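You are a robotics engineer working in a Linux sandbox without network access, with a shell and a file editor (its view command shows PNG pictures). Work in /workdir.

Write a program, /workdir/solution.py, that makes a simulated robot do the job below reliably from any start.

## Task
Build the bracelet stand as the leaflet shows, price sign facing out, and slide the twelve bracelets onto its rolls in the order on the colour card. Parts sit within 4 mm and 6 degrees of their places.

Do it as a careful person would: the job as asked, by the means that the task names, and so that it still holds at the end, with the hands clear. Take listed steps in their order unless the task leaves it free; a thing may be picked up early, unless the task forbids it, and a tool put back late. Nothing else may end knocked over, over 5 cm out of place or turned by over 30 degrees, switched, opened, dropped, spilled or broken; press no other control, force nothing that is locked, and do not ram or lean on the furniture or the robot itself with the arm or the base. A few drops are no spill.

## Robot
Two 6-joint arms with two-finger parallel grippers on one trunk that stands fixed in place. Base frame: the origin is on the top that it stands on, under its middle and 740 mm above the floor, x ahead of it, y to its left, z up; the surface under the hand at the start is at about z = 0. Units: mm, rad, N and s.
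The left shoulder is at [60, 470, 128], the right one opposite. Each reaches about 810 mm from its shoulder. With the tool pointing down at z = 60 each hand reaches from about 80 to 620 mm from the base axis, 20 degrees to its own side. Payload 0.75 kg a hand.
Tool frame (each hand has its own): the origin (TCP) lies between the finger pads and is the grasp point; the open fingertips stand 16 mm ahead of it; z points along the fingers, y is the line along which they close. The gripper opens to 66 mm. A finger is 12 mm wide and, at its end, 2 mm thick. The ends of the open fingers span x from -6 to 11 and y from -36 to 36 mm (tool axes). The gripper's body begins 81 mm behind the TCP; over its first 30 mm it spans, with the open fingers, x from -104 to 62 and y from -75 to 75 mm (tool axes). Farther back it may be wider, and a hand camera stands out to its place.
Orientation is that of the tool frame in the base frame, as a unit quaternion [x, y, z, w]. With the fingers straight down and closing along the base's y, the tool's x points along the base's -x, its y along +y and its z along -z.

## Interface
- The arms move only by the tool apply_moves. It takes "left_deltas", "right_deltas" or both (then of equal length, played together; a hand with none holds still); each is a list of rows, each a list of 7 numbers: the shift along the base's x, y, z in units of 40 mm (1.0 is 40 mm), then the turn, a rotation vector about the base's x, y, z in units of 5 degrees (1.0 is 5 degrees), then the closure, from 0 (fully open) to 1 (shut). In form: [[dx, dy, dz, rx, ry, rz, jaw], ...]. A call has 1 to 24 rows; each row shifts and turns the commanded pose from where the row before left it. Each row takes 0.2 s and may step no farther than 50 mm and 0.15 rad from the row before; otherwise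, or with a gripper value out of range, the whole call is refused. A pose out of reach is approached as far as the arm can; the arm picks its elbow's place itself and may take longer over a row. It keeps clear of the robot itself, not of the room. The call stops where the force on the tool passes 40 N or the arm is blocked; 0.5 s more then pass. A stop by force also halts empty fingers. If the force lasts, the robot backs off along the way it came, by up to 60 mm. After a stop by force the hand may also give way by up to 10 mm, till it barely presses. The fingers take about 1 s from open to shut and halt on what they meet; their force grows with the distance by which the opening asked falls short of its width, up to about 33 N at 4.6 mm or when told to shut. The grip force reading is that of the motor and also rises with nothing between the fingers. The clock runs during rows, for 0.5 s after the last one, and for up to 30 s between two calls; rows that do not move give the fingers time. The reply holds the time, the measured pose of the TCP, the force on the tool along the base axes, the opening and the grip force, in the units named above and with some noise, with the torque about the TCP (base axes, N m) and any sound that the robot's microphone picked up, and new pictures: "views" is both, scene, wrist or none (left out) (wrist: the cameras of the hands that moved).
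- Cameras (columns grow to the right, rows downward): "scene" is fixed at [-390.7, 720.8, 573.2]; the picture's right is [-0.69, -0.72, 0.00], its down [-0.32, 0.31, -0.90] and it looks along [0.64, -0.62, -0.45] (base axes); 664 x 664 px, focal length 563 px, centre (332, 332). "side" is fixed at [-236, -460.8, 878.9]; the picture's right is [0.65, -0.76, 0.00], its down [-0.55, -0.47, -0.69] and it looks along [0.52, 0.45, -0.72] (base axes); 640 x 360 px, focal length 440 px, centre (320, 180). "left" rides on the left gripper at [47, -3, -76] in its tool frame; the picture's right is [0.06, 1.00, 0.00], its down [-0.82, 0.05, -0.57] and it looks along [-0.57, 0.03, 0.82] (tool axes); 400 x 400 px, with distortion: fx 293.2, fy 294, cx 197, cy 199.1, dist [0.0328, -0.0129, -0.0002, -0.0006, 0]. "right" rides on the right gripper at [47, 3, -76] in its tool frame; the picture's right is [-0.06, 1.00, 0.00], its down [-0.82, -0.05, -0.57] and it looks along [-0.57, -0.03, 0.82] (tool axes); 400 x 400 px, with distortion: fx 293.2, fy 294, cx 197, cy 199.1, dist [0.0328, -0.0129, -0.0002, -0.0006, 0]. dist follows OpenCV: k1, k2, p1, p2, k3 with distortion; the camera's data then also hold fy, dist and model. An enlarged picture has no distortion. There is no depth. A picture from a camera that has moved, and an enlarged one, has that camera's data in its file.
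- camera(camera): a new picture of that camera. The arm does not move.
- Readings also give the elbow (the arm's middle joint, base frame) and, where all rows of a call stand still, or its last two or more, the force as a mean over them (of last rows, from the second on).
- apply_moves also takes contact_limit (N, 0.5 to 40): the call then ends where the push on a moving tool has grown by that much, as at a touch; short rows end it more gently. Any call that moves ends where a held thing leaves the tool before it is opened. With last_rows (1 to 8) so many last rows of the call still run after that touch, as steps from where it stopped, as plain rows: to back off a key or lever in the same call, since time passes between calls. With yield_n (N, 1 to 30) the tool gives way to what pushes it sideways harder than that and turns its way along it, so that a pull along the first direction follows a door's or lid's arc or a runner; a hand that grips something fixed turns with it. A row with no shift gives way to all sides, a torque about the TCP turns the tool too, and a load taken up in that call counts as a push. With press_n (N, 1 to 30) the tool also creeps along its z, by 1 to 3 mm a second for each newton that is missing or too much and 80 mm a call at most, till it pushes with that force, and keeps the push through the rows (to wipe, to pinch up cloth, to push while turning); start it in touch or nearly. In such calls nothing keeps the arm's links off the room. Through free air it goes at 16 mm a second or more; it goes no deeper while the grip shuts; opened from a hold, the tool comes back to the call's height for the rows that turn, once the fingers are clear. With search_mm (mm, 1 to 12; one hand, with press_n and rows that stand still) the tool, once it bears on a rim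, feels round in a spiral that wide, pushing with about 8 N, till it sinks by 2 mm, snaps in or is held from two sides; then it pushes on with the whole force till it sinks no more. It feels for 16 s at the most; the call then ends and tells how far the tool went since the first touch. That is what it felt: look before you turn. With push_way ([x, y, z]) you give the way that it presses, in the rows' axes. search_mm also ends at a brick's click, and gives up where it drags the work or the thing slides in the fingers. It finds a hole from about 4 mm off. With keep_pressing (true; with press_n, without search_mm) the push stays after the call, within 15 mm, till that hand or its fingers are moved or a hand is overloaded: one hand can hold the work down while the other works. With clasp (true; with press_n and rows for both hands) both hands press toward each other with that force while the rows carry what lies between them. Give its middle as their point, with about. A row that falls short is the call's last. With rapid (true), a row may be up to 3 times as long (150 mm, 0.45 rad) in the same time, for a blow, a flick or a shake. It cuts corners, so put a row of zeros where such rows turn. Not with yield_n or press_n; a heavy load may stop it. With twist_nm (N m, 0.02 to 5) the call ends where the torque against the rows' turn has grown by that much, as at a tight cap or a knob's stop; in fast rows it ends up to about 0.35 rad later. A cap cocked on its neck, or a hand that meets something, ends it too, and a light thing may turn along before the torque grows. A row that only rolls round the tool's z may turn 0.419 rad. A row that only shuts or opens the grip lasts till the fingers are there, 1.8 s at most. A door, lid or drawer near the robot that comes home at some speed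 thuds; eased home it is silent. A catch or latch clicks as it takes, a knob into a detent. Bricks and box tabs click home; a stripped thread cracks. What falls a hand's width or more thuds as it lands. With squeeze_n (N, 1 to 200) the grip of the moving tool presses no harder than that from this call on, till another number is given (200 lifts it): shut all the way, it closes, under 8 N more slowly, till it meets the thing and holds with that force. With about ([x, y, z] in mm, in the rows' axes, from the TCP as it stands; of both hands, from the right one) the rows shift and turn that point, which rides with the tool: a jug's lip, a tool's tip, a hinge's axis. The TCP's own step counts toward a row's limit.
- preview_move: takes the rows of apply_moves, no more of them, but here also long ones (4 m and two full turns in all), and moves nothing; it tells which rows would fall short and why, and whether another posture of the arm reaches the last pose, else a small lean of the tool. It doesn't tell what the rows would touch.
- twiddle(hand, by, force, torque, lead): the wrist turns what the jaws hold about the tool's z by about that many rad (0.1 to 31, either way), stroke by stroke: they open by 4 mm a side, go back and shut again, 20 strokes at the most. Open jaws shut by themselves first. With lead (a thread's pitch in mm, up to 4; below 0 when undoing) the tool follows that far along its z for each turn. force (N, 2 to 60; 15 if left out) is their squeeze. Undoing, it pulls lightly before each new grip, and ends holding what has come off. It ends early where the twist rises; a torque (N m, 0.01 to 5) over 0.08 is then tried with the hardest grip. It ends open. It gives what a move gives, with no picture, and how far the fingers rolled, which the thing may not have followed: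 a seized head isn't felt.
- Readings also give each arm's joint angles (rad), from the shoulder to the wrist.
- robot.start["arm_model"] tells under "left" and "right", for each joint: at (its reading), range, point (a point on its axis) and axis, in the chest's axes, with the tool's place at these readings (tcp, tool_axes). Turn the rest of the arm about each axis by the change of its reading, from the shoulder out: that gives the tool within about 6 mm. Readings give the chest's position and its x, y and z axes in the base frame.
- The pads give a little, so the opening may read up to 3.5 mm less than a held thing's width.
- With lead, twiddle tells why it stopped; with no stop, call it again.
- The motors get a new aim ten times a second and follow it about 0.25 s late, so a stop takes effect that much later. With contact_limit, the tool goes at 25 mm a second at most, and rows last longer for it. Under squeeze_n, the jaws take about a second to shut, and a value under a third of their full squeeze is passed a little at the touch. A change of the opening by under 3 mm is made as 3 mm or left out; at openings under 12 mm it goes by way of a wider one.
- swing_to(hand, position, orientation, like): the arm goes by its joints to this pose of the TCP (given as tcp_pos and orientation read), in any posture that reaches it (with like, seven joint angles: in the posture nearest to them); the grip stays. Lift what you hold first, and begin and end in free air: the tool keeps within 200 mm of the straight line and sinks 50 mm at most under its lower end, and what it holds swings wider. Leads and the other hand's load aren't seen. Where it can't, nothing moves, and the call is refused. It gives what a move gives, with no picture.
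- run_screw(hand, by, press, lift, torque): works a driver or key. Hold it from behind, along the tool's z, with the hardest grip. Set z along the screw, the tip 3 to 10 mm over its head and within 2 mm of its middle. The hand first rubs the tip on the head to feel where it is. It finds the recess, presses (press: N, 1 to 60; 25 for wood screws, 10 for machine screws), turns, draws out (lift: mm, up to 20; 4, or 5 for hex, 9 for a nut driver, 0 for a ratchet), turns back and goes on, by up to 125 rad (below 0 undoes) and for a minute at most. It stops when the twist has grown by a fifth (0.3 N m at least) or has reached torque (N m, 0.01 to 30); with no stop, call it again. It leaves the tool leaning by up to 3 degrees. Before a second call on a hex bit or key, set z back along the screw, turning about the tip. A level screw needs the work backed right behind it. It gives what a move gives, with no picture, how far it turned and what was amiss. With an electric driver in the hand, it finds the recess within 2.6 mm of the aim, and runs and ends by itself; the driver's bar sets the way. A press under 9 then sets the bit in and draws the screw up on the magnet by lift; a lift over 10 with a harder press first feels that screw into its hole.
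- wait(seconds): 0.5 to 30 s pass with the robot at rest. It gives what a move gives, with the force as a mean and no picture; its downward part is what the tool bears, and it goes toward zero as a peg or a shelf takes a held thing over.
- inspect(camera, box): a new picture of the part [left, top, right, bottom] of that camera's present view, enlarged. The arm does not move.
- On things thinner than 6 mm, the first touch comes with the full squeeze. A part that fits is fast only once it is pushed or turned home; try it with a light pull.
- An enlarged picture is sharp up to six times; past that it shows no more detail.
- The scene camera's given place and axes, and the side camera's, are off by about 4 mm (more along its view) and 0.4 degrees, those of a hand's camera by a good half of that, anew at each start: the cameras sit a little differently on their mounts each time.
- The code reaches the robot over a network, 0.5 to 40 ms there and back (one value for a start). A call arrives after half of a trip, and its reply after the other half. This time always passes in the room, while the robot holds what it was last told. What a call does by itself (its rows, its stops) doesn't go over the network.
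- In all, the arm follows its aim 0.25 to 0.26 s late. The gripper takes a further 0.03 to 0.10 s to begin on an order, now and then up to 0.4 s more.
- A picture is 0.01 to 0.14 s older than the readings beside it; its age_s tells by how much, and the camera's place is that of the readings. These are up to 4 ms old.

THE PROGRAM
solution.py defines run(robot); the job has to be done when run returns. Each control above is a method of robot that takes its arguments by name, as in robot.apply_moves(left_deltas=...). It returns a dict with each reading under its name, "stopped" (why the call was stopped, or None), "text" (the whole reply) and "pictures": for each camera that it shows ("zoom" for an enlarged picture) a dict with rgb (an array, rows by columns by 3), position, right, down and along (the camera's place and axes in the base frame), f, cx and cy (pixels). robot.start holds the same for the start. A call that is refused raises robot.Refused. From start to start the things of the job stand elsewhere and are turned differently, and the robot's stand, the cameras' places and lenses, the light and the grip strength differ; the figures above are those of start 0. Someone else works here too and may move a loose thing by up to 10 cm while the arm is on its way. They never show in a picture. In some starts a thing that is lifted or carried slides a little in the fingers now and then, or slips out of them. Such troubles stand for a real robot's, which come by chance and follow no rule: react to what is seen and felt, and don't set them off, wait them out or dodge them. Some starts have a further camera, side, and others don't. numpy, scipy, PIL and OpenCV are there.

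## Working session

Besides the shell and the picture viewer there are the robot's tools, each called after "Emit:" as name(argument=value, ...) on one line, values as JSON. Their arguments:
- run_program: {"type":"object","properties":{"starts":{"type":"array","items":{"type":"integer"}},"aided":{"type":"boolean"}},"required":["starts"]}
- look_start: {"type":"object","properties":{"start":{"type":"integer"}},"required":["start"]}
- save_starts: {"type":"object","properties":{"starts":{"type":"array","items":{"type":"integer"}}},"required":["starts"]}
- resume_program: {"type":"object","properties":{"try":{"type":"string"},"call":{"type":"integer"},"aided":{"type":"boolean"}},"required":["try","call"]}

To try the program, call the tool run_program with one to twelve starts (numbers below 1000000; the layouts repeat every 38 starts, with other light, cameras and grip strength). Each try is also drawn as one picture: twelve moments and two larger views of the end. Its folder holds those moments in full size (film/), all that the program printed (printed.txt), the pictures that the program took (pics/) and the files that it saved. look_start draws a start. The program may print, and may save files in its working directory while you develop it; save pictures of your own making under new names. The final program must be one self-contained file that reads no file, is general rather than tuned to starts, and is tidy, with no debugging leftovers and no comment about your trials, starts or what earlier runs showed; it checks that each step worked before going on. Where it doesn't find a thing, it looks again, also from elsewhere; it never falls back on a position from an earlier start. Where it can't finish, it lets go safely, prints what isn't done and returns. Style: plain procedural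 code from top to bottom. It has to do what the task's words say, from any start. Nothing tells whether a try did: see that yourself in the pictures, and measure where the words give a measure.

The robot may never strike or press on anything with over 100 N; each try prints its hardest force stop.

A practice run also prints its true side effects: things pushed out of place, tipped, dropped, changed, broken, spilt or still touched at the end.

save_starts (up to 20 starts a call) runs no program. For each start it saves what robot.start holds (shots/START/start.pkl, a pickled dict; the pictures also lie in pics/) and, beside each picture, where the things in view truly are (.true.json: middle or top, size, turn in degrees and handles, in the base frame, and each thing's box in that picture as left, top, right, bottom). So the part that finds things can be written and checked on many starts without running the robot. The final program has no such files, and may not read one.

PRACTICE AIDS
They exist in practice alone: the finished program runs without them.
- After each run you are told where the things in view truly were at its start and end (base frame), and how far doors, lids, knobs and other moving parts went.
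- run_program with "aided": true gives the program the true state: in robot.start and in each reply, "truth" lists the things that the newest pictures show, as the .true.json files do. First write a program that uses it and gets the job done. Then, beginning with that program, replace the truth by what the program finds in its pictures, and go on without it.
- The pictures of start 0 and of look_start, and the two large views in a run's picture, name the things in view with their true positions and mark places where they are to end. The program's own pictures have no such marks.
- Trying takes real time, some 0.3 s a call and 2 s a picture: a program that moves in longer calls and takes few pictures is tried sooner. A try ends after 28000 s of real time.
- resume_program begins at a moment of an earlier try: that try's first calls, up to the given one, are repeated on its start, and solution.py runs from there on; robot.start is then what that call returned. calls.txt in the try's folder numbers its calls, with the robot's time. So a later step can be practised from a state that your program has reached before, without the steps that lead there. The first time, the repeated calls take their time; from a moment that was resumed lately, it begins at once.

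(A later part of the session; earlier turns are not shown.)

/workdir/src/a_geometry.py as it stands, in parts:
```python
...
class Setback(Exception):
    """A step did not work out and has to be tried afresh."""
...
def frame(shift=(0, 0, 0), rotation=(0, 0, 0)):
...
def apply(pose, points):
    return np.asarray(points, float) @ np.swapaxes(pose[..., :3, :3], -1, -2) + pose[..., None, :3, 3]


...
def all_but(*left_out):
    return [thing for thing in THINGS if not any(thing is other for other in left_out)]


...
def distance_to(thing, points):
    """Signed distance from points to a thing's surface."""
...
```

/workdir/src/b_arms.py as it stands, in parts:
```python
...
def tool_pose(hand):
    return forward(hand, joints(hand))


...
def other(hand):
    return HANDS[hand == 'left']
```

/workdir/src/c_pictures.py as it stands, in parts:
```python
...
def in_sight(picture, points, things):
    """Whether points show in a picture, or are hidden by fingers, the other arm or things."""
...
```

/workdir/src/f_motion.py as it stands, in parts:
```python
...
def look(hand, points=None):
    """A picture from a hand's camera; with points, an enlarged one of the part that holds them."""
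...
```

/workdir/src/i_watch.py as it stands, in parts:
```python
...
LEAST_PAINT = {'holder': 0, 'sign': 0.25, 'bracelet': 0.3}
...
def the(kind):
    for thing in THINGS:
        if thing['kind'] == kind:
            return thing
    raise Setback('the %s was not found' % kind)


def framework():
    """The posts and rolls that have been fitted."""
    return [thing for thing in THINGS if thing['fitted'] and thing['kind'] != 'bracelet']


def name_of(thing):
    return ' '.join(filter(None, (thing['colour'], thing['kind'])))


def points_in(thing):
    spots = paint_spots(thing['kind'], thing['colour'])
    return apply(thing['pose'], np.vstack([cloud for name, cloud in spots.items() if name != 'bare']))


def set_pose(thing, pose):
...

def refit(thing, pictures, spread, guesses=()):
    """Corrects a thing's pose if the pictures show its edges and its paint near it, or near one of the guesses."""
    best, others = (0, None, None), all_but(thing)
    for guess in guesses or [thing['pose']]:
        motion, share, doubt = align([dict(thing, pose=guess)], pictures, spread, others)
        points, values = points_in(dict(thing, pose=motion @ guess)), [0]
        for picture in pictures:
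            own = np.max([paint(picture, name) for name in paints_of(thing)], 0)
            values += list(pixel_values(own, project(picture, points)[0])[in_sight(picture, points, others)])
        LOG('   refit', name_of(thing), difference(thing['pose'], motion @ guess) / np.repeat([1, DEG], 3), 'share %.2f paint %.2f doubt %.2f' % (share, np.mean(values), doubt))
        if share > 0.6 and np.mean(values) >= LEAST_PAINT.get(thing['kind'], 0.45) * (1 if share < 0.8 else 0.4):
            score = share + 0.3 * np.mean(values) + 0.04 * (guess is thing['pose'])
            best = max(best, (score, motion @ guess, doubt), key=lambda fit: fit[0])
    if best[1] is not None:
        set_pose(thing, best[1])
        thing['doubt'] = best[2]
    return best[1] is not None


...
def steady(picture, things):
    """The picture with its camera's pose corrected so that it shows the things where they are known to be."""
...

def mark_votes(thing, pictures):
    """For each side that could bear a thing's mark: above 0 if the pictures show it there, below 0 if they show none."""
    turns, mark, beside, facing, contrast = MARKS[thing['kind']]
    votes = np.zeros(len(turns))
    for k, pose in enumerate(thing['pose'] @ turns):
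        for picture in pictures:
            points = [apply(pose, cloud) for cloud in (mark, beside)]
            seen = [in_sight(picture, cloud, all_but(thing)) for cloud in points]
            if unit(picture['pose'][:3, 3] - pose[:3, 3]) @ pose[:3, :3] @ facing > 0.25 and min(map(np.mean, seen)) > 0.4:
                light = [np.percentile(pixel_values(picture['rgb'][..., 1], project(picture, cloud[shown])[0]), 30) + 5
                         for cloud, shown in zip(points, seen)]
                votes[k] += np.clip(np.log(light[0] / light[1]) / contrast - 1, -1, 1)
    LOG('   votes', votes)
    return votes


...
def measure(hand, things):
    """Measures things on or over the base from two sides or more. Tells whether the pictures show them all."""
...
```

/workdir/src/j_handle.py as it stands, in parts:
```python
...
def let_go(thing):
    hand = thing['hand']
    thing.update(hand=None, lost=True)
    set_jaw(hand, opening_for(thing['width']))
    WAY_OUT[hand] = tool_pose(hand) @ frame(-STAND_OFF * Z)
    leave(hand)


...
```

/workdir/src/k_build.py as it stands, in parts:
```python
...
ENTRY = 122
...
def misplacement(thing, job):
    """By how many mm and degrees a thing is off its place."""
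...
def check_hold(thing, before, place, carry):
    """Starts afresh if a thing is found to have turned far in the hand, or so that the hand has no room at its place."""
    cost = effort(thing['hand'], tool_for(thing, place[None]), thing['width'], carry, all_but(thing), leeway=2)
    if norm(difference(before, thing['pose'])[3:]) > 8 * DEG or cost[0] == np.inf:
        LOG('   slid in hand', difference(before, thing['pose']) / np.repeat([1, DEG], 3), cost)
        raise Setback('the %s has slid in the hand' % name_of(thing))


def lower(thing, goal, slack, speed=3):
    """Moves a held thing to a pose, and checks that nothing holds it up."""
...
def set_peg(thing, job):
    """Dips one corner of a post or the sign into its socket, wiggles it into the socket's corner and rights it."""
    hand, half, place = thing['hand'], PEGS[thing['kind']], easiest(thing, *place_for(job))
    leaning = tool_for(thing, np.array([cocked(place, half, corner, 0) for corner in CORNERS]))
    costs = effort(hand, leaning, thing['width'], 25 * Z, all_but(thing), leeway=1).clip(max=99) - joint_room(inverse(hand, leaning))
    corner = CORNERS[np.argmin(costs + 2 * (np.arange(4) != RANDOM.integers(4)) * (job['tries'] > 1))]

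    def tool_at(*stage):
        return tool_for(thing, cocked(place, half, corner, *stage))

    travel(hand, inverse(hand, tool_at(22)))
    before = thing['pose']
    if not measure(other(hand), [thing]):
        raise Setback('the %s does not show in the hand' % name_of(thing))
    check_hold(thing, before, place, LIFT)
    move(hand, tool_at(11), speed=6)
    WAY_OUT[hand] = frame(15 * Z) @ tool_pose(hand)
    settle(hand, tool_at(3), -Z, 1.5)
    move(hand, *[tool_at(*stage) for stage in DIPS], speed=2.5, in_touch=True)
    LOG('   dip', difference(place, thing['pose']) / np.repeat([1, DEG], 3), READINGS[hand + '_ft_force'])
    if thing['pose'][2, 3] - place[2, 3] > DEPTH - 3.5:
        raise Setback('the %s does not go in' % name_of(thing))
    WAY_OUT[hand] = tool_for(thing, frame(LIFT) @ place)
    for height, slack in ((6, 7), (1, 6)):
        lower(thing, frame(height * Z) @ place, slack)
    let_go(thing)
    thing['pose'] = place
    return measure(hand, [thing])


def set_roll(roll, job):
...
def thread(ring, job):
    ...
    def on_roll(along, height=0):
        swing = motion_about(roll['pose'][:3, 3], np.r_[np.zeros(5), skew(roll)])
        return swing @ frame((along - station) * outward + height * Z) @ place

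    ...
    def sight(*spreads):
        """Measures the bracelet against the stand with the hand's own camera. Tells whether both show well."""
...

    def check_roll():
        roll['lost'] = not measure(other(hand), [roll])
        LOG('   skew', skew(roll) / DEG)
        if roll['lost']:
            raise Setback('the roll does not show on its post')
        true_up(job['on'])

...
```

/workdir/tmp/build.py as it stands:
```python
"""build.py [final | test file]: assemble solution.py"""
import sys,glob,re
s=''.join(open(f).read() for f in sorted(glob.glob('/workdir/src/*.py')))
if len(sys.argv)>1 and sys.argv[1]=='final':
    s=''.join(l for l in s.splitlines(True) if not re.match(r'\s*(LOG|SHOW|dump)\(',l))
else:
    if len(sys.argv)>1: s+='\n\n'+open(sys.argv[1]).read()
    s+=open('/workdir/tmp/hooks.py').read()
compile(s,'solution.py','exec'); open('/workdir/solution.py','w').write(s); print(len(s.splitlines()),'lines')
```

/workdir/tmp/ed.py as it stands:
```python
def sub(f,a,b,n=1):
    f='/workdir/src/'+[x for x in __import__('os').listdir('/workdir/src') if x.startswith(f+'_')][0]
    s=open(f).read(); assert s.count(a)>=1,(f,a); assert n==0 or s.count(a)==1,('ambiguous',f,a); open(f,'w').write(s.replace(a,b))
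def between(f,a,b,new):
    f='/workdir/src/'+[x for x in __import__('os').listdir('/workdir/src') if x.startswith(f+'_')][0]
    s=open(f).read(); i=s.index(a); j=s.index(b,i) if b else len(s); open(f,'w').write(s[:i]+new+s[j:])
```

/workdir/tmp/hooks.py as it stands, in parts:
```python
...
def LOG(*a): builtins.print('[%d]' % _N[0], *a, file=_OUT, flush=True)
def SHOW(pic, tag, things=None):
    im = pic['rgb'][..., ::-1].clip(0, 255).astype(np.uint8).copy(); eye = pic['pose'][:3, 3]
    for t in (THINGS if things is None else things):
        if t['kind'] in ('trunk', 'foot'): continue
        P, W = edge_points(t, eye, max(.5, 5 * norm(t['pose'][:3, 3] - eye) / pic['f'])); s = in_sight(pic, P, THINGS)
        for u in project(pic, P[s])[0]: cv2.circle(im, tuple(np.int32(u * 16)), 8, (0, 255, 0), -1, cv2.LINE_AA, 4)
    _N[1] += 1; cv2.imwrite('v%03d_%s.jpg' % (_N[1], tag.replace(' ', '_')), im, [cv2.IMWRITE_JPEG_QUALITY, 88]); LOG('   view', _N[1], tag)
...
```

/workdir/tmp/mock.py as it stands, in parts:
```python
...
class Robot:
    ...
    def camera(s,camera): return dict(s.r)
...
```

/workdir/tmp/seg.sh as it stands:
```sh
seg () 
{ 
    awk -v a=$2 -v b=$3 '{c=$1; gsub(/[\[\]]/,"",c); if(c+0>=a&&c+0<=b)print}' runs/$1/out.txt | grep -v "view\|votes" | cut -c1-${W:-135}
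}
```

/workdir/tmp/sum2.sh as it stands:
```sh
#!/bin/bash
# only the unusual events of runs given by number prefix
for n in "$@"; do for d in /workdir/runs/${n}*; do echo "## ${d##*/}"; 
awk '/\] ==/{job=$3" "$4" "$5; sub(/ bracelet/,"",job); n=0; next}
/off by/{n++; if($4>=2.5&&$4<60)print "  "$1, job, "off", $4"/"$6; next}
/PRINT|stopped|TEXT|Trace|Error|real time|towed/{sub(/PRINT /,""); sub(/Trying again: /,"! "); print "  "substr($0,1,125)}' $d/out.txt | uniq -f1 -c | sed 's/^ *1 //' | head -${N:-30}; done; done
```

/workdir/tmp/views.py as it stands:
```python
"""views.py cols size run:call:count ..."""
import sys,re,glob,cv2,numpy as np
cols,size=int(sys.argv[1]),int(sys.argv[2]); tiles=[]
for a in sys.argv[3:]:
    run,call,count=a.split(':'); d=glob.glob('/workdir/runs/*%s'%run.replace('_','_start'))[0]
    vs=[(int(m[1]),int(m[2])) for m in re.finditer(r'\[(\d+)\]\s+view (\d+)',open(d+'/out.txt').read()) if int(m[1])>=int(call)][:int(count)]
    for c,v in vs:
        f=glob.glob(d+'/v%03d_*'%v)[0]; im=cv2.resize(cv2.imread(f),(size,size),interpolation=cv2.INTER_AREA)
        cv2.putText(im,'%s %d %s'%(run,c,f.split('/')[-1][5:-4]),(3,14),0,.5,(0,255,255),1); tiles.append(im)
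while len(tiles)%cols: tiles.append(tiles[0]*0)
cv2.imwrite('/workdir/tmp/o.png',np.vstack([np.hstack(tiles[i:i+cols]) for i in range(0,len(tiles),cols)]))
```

```bash
cd /workdir; N=40 tmp/sum2.sh 039 | grep -v "Moving the .* bracelet\|Looking for the base" | cut -c1-110; grep towing runs/039_start170/out.txt | head -24 | cut -c1-110
```

```text
## 039_start152
  [129]    towed [357.97 102.15 129.83] [359.42  97.74 125.15] [12.1, 0.7, 1.5] 58.5
  [417] ! the purple bracelet is not where it was
  [419] Looking for the purple bracelet
  [537] roll   off 4.3/0.6
  [793] Moving the sign to a handier spot.
      2   [872] Looking for the sign
  [898] sign   off 12.8/2.3
  [898] Moving the sign to a handier spot.
  [898] ! the sign is out of reach
  [900] sign   off 12.8/2.3
  [900] Moving the sign to a handier spot.
  [900] ! the sign is out of reach
  [902] sign   off 12.8/2.3
  [902] Moving the sign to a handier spot.
  [902] ! the sign is out of reach
  [904] sign   off 12.8/2.3
  [904] Moving the sign to a handier spot.
  [904] ! the sign is out of reach
  [906] sign   off 12.8/2.3
  [906] Moving the sign to a handier spot.
  [906] ! the sign is out of reach
  [908] sign   off 12.8/2.3
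  [908] Moving the sign to a handier spot.
  [908] ! the sign is out of reach
  [910] sign   off 12.8/2.3
  [910] Moving the sign to a handier spot.
  [910] ! the sign is out of reach
  [912] sign   off 12.8/2.3
  [912] Moving the sign to a handier spot.
  [912] ! the sign is out of reach
  [914] Stopped: the sign could not be fitted. Not done: sign.
  [916] real time 1491 cpu 629
## 039_start154
  [118]    towed [351.16 -10.04 146.33] [351.62  -6.32 151.73] [6.9, -1.6, 0.3] 58.9
  [127] ! the sign is not where it was
  [129] Looking for the sign
  [142] Moving the sign to a handier spot.
  [379] green 50 off 2.5/3.8
  [735] Moving the sign to a handier spot.
  [795] The stand is built.
  [797] real time 852 cpu 136
## 039_start156
  [65] Moving the roll to a handier spot.
  [101]    towed [288.66 -33.5   60.26] [288.51 -36.46  63.87] [9.7, 5.0, -0.3] 58.4
  [255] ! the orange bracelet is not where it was
  [679] Moving the sign to a handier spot.
  [737] The stand is built.
  [739] real time 852 cpu 144
## 039_start157
  [76]    towed [179.84  76.19  79.44] [178.43  78.07  78.24] [6.7, 1.3, 0.5] 28.5
  [86] ! the short post is not where it was
  [246] ! the orange bracelet is not where it was
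  [577] ! the purple bracelet is not where it was
  [761] ! the sign does not go in
  [786] The stand is built.
  [788] real time 904 cpu 159
## 039_start159
  [109] ! the short post does not go in
  [706] The stand is built.
  [708] real time 781 cpu 106
## 039_start169
  [71]    towed [352.14 -75.36  33.7 ] [354.47 -73.03  36.63] [7.3, -7.6, 0.7] 28.7
  [94]    towed [365.53 -67.08  38.48] [368.85 -67.3   36.92] [-10.4, -10.5, 0.7] 58.4
  [151] ! the short post does not go in
  [788] Moving the sign to a handier spot.
  [846] The stand is built.
  [848] real time 966 cpu 171
## 039_start170
  [150]    towed [254.11  57.59  87.67] [259.6   53.2   82.91] [12.2, -3.0, 3.2] 28.6
  [667] purple -50 off 4.4/8.5
      3   [737] ! no free way for the left arm
  [813] red -72 off 3.1/4.5
  [817] ! the red bracelet is not where it was
  [819] red -72 off 3.1/4.5
  [941] The stand is built.
  [943] real time 1096 cpu 195
## 039_start175
  [60] Moving the sign to a handier spot.
  [614] ! the yellow bracelet is not where it was
  [616] Looking for the yellow bracelet
  [892] Moving the sign to a handier spot.
  [950] ! the sign does not go in
  [976] The stand is built.
  [978] real time 1047 cpu 179
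[131]    towing [-6.74 -0.89 -0.07] [0. 0. 0.] [8.2, -5.5, 0.3]
[132]    towing [-6.84 -3.94 -0.25] [-4.72 -0.62  0.  ] [16.8, -10.2, 1.4]
[133]    towing [-5.55 -4.63 -0.73] [-9.51 -3.38  0.  ] [7.4, -3.1, 0.7]
[134]    towing [-6.38 -3.66 -0.44] [-13.39  -6.62   0.  ] [12.1, -6.3, -0.9]
[135]    towing [-6.62 -1.3  -0.8 ] [-17.86  -9.18   0.  ] [14.0, -5.6, 1.1]
[136]    towing [-8.15 -5.95 -0.92] [-22.49 -10.09   0.  ] [13.7, -2.9, 0.1]
[137]    towing [-9.32 -6.47 -1.01] [-28.19 -14.26   0.  ] [11.1, 1.8, 4.1]
[138]    towing [-7.75 -3.12 -1.13] [-34.72 -18.79   0.  ] [11.6, 3.3, 1.3]
[139]    towing [-5.39  0.17 -1.28] [-40.14 -20.98   0.  ] [14.1, 5.6, 5.4]
[140]    towing [ 7.92  7.75 -1.37] [-43.91 -20.85   0.  ] [11.2, 0.8, 4.2]
[141]    towing [ 0.7   5.46 -1.36] [-38.37 -15.43   0.  ] [14.3, 0.0, 3.8]
[142]    towing [ 3.26  2.62 -1.29] [-37.88 -11.6    0.  ] [14.2, -1.2, 2.5]
[143]    towing [-1.68  1.46 -1.23] [-35.6   -9.77   0.  ] [12.9, -2.3, 2.1]
[144]    towing [ 0.32  1.25 -1.56] [-36.77  -8.74   0.  ] [14.4, -0.4, 2.4]
[145]    towing [ 1.99  2.72 -1.78] [-36.55  -7.87   0.  ] [12.3, -2.5, 0.7]
[146]    towing [-2.51  1.72 -1.8 ] [-35.16  -5.96   0.  ] [14.5, 5.7, 7.4]
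[147]    towing [-2.74  2.09 -2.07] [-36.91  -4.76   0.  ] [14.8, 6.7, 10.5]
[148]    towing [ 2.04  2.63 -2.43] [-38.83  -3.3    0.  ] [11.0, 1.4, -0.4]
[149]    towing [ 3.85  2.06 -2.15] [-37.4   -1.46   0.  ] [12.3, 4.6, 8.3]
[150]    towing [ 4.85  1.53 -2.05] [-34.71  -0.01   0.  ] [12.2, -3.0, 3.2]
```

```bash
cd /workdir; . tmp/seg.sh; W=150 seg 039_start152 828 900 | grep -v settle; python3 tmp/views.py 5 310 039_152:835:15
```

```text
[828]    gripped 58.7 33.5
[834]    camera [-1.07 -0.38  0.47 -0.11 -0.21  0.43] share 0.97 doubt 0.36 1
[837]    camera [ 2.94 -0.03  1.76 -0.01 -0.36 -0.06] share 0.98 doubt 0.22 1
[837]    refit sign [ 2.48  1.16  1.76 -0.51 -2.82 -0.56] share 0.83 paint 0.78 doubt 0.64
[837]    refit sign [ -8.44  -5.89 -68.51   6.74  -4.07   0.4 ] share 0.98 paint 0.50 doubt 0.69
[841]    camera [-1.08  0.68  2.65  0.3  -0.18  0.52] share 0.85 doubt 0.36 5
[841]    refit sign [ 4.26  8.68  4.86 11.66  7.65 -1.1 ] share 0.50 paint 0.80 doubt 0.69
[841]    refit sign [ 6.38 11.47  4.53  7.98 12.8  13.4 ] share 0.57 paint 0.79 doubt 0.60
[844]    camera [ 0.95 -1.93  0.47 -0.07  0.28  0.16] share 0.96 doubt 1.35 1
[844]    refit sign [ 3.92  8.53  4.71 11.85  7.55 -1.76] share 0.51 paint 0.76 doubt 0.69
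[844]    refit sign [ 6.29 11.57  4.36  8.27 12.58 13.31] share 0.57 paint 0.72 doubt 0.61
[848]    camera [ 0.54  2.5   1.53  0.37 -0.16  0.15] share 1.00 doubt 0.42 1
[848]    refit sign [-2.91 -1.47  7.22 -0.84  6.3   5.66] share 0.54 paint 0.81 doubt 0.56
[848]    refit sign [13.97 11.54 -2.61 -2.03  4.55  1.06] share 0.69 paint 0.84 doubt 0.59
[854]    dip [ 2.35 -0.42  8.43 -0.43 -0.34  0.06] [6.3, -3.5, 0.7]
[855]    lower [-2.87  0.96  0.58  0.41  0.28 -0.38] [-3.3, 1.6, -1.9]
[856]    lower [ 1.22 -1.25 -1.02 -0.18 -0.12  0.46] [7.4, -4.1, 0.6]
[860]    camera [-1.46  0.04 -0.99 -0.1  -0.41  0.17] share 0.95 doubt 0.25 1
[863]    camera [-1.29 -0.44 -1.56  0.38 -0.14 -0.15] share 0.88 doubt 0.37 5
[863]    refit sign [-1.89 -1.84  3.81  4.24 -0.73 -5.42] share 0.37 paint 0.81 doubt 0.20
[866]    camera [ 0.31 -0.1   0.03 -0.2   0.55  0.14] share 0.93 doubt 0.32 1
[866]    refit sign [-1.9  -1.83  3.76  4.69 -1.36 -5.48] share 0.39 paint 0.71 doubt 0.20
[868]    camera [-0.15  1.05  0.34 -0.41  0.41  0.22] share 0.98 doubt 0.23 1
[868]    refit sign [-1.55 -2.19  3.84  4.32 -0.63 -5.53] share 0.37 paint 0.62 doubt 0.20
[871]    camera [-1.41 -0.55 -1.25  0.19 -0.41  0.02] share 0.92 doubt 0.40 1
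[871]    refit sign [-1.24 -1.9   3.73  4.42 -2.8  -4.59] share 0.33 paint 0.75 doubt 0.16
[872] PRINT Looking for the sign
[874]    refit sign [11.6   4.18  4.74  1.78 -4.04  1.86] share 0.63 paint 0.95 doubt 3.85
[876]    camera [-1.47 -0.73 -0.49 -0.18 -0.38  0.19] share 0.90 doubt 0.24 1
[879]    camera [-0.74 -0.9  -0.01  0.28 -0.27  0.24] share 0.89 doubt 0.45 1
[879]    refit sign [-0.82  1.46 -9.95  2.42 -2.11 -1.15] share 0.50 paint 0.62 doubt 0.18
[882]    camera [ 0.36  1.09  0.71 -0.41  0.35  0.2 ] share 0.96 doubt 0.25 1
[882]    refit sign [-0.88  1.53 -9.94  2.52 -2.1  -1.22] share 0.49 paint 0.56 doubt 0.18
[885]    camera [-1.5  -0.06 -1.14  0.12 -0.28  0.07] share 1.00 doubt 0.56 1
[885]    refit sign [ -1.4    1.78 -10.07   3.58  -1.84  -2.16] share 0.56 paint 0.67 doubt 0.13
[888]    camera [-2.37 -0.21 -1.57  0.31 -0.14 -0.31] share 0.92 doubt 0.51 1
[888]    refit sign [ -1.4    1.65 -10.11   3.38  -1.93  -1.95] share 0.53 paint 0.74 doubt 0.13
[889] PRINT Looking for the sign
[892]    refit sign [-12.29   0.27  -8.27  -2.12   3.63  -1.66] share 0.61 paint 0.92 doubt 3.65
[894]    camera [-1.97 -0.44 -0.57 -0.08 -0.2   0.19] share 0.90 doubt 0.26 1
[897]    camera [-2.22 -0.21 -1.02  0.35 -0.27 -0.24] share 0.87 doubt 0.65 5
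[897]    refit sign [ 0.83 -4.68 -9.3   1.51  0.22 -2.19] share 0.62 paint 0.89 doubt 0.29
[898]    off by 12.8 mm 2.3 deg
[898] PRINT Moving the sign to a handier spot.
[898] PRINT Trying again: the sign is out of reach
[900]    off by 12.8 mm 2.3 deg
[900] PRINT Moving the sign to a handier spot.
[900] PRINT Trying again: the sign is out of reach
```

View /workdir/tmp/o.png

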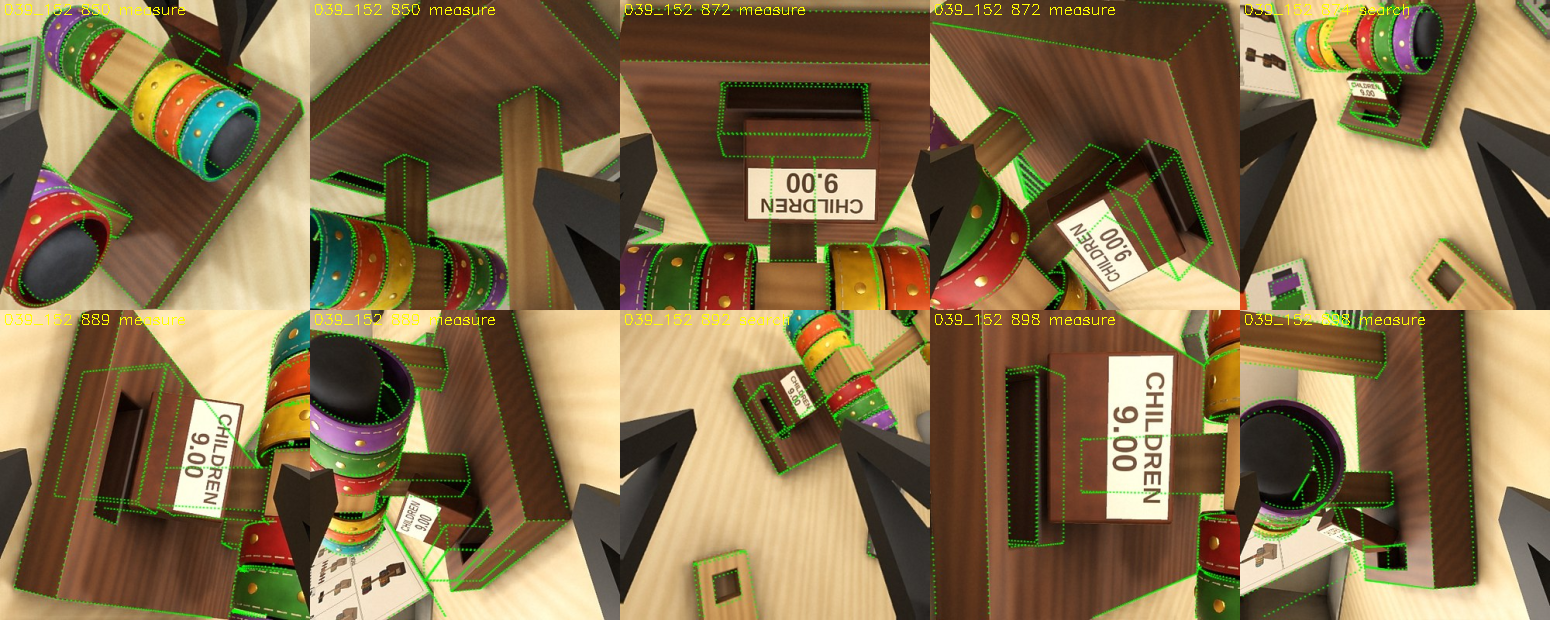

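```bash
cd /workdir/tmp; sed -n 1,58p ../src/a_geometry.py; grep -n "def sight\|between_pads" ../src/*.py; cd ..; . tmp/seg.sh; seg 039_start170 722 760 | grep -v "settle\|nearing"
```

```text
"""Builds the bracelet stand and threads the twelve bracelets onto its rolls.

The hand cameras find every part by its colour and edges. Both arms are calibrated on the
stand's base, each part is looked at again just before it is taken, and each placement is
measured before the next step begins. Lengths are in mm, poses are 4 x 4 matrices.
"""
import cv2
import numpy as np
from numpy.linalg import inv, norm
from scipy.ndimage import gaussian_filter1d
from scipy.optimize import least_squares
from scipy.spatial.distance import cdist
from scipy.spatial.transform import Rotation

DEG = np.pi / 180
X, Y, Z = np.eye(3)
HANDS = ('left', 'right')
RANDOM = np.random.default_rng(0)


class Setback(Exception):
    """A step did not work out and has to be tried afresh."""


# ---------------------------------------------------------------- poses

def frame(shift=(0, 0, 0), rotation=(0, 0, 0)):
    shift, rotation = np.broadcast_arrays(np.asarray(shift, float), np.asarray(rotation, float))
    pose = np.zeros(shift.shape[:-1] + (4, 4))
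    pose[..., :3, :3] = Rotation.from_rotvec(rotation.reshape(-1, 3).copy()).as_matrix().reshape(shift.shape + (3,))
    pose[..., :3, 3] = shift
    pose[..., 3, 3] = 1
    return pose


def turn(axis, angle):
    return frame(rotation=np.multiply.outer(angle, axis))


def apply(pose, points):
    return np.asarray(points, float) @ np.swapaxes(pose[..., :3, :3], -1, -2) + pose[..., None, :3, 3]


def difference(start, end):
    """Shift and rotation vector, in the room's axes, that lead from one pose to another."""
    rotation = end[..., :3, :3] @ np.swapaxes(start[..., :3, :3], -1, -2)
    shift = end[..., :3, 3] - start[..., :3, 3]
    return np.concatenate([shift, Rotation.from_matrix(rotation).as_rotvec()], -1)


def motion_about(centre, step):
    return frame(centre + step[..., :3], step[..., 3:]) @ frame(-centre)


def unit(vectors):
    return vectors / (norm(vectors, axis=-1, keepdims=True) + 1e-12)


../src/e_calib.py:25:def sight_base(picture):
../src/k_build.py:151:    def sight(*spreads):
[732]    off by 200.6 mm 8.7 deg
[737]    refit teal bracelet [-3.08  1.18 -0.28 -0.16 -0.03  2.6 ] share 0.92 paint 0.93 doubt 1.03
[737] PRINT Trying again: no free way for the left arm
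[739]    off by 200.3 mm 11.3 deg
[741]    refit teal bracelet [-0.26  0.08 -0.25 -0.06 -0.01  0.14] share 0.95 paint 0.90 doubt 1.03
[745]    refit teal bracelet [ 0.64 -1.43  4.08  0.45  0.07  0.02] share 0.84 paint 0.93 doubt 0.42
[748]    at grasp [-0.68  0.57 -0.26] dislike 1.4444444444444444
[749]    gripped 54.7 11.8
[750] PRINT Trying again: no free way for the left arm
[752] PRINT Trying again: no free way for the left arm
[757]    camera [ 4.66 -0.13 -2.02 -0.23 -0.45 -0.38] share 0.96 doubt 0.45 1
[760]    camera [ 1.64  2.35 -0.5  -0.45  0.54  0.32] share 0.96 doubt 0.62 1
[760]    refit roll [-2.95 -0.72 -0.23  1.85 -0.83 -0.69] share 0.86 paint 0.84 doubt 0.23
```

```bash
cd /workdir/tmp; cat > /tmp/e.py <<'E'
from ed import *
sub('i', '''def refit(thing, pictures, spread, guesses=()):''', '''def between_pads(thing, pose):
    """Whether a held thing would still be at both fingers, were it at a pose."""
    pads = [[(2.5, side * thing['width'] / 2, z) for z in (-8, 0, 8, 15)] for side in (-1, 1)]
    return distance_to(dict(thing, pose=pose), apply(tool_pose(thing['hand']), pads)).min(1).max() < 10


def refit(thing, pictures, spread, guesses=()):''')
sub('i', '''        if share > 0.6 and np.mean(values) >= LEAST_PAINT.get(thing['kind'], 0.45) * (1 if share < 0.8 else 0.4):
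''', '''        painted = np.mean(values) >= LEAST_PAINT.get(thing['kind'], 0.45) * (1 if share < 0.8 else 0.4)
        LOG('   off the pads') if share > 0.6 and thing['hand'] and not between_pads(thing, motion @ guess) else 0
        if share > 0.6 and painted and (not thing['hand'] or between_pads(thing, motion @ guess)):
''')
sub('i', '''def mark_votes(thing, pictures):''', '''def sight_held(thing, landmarks, *spreads):
    """Measures a held thing against landmarks with the hand's own camera. Tells whether both show well."""
    hand = thing['hand']
    picture = steady(look(hand), landmarks)
    if picture is None or picture['doubt'] > 1.5:
        return False
    set_pose(thing, picture['pose'] @ inv(thing['eye']) @ thing['grip'])
    thing['eye'] = inv(tool_pose(hand)) @ picture['pose']
    in_view = in_sight(picture, points_in(thing), all_but(thing)).mean() > 0.15
    shown = in_view and any(refit(thing, [picture], np.full(6, spread)) for spread in spreads)
    SHOW(picture, 'held' if shown else 'not held')
    return shown and picture['doubt'] < 1


def mark_votes(thing, pictures):''')
between('k', "    def sight(*spreads):", "    def check_roll():", '''    def sight(*spreads):
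        shown = sight_held(ring, stand, *spreads)
        check_hold(ring, on_roll(ENTRY), place, carry)
        return shown

''')
sub('k', '''    before = thing['pose']
    if not measure(other(hand), [thing]):
        raise Setback('the %s does not show in the hand' % name_of(thing))
''', '''    before, stand = thing['pose'], [the('base')] + framework()
    in_own_view = thing['kind'] == 'sign' and job['tries'] % 3 and sight_held(thing, stand, 3, 7)
    if not in_own_view and not measure(other(hand), [thing]):
        raise Setback('the %s does not show in the hand' % name_of(thing))
''')
sub('k', '''        lower(thing, frame(height * Z) @ place, slack)
    let_go(thing)
''', '''        lower(thing, frame(height * Z) @ place, slack)
    if in_own_view and not (sight_held(thing, stand, 2) and misplacement(thing, job)[0] < 6):
        raise Setback('the %s does not show in its socket' % name_of(thing))
    LOG('   before release', misplacement(thing, job))
    let_go(thing)
''')
E
PYTHONPATH=. python3 /tmp/e.py; cd ..; python3 tmp/build.py; sed -n '/^def thread/,/^    move(hand, tool_for(ring, on_roll(ENTRY - 4/p' src/k_build.py | sed -n 18,45p; grep -n "^82[5-9]\|^83[0-1]" runs/039_start152/calls.txt | cut -c1-100; ls runs/039_start152/s*.pkl | tr '\n' ' '; ls tmp/e*.py | tr '\n' ' '
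```

```text
2135 lines

    def sight(*spreads):
        shown = sight_held(ring, stand, *spreads)
        check_hold(ring, on_roll(ENTRY), place, carry)
        return shown

    def check_roll():
        roll['lost'] = not measure(other(hand), [roll])
        LOG('   skew', skew(roll) / DEG)
        if roll['lost']:
            raise Setback('the roll does not show on its post')
        true_up(job['on'])

    travel(hand, inverse(hand, tool_for(ring, on_roll(ENTRY))))
    if job['tries'] > 1 or job['station'] == STATIONS[-1]:
        check_roll()
    if not sight(5) and not measure(other(hand), [ring]):
        raise Setback('the %s does not show in the hand' % name_of(ring))
    check_hold(ring, on_roll(ENTRY), place, carry)
    move(hand, tool_for(ring, on_roll(ENTRY - 4)), speed=8)
825:825 1793.0 s apply_moves
826:826 1794.4 s apply_moves
827:827 1795.5 s apply_moves
828:828 1797.1 s apply_moves
829:829 1798.8 s apply_moves
830:830 1804.2 s apply_moves
831:831 1806.5 s apply_moves
runs/039_start152/s134.pkl runs/039_start152/s169.pkl runs/039_start152/s214.pkl runs/039_start152/s247.pkl runs/039_start152/s279.pkl runs/039_start152/s311.pkl runs/039_start152/s344.pkl runs/039_start152/s415.pkl runs/039_start152/s463.pkl runs/039_start152/s497.pkl runs/039_start152/s576.pkl runs/039_start152/s58.pkl runs/039_start152/s610.pkl runs/039_start152/s652.pkl runs/039_start152/s684.pkl runs/039_start152/s717.pkl runs/039_start152/s746.pkl runs/039_start152/s785.pkl runs/039_start152/state.pkl tmp/e1.py tmp/e10.py tmp/e11.py tmp/e11a.py tmp/e12.py tmp/e2.py tmp/e20.py tmp/e3.py tmp/e4.py tmp/e5.py tmp/e6.py tmp/e7.py tmp/e8.py tmp/e9.py tmp/ed.py tmp/ed1.py tmp/ed2.py tmp/ed3.py tmp/ed4.py tmp/ed5.py tmp/ed6.py tmp/ed7.py tmp/ed8.py tmp/ends.py tmp/explib.py tmp/explib2.py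 
```

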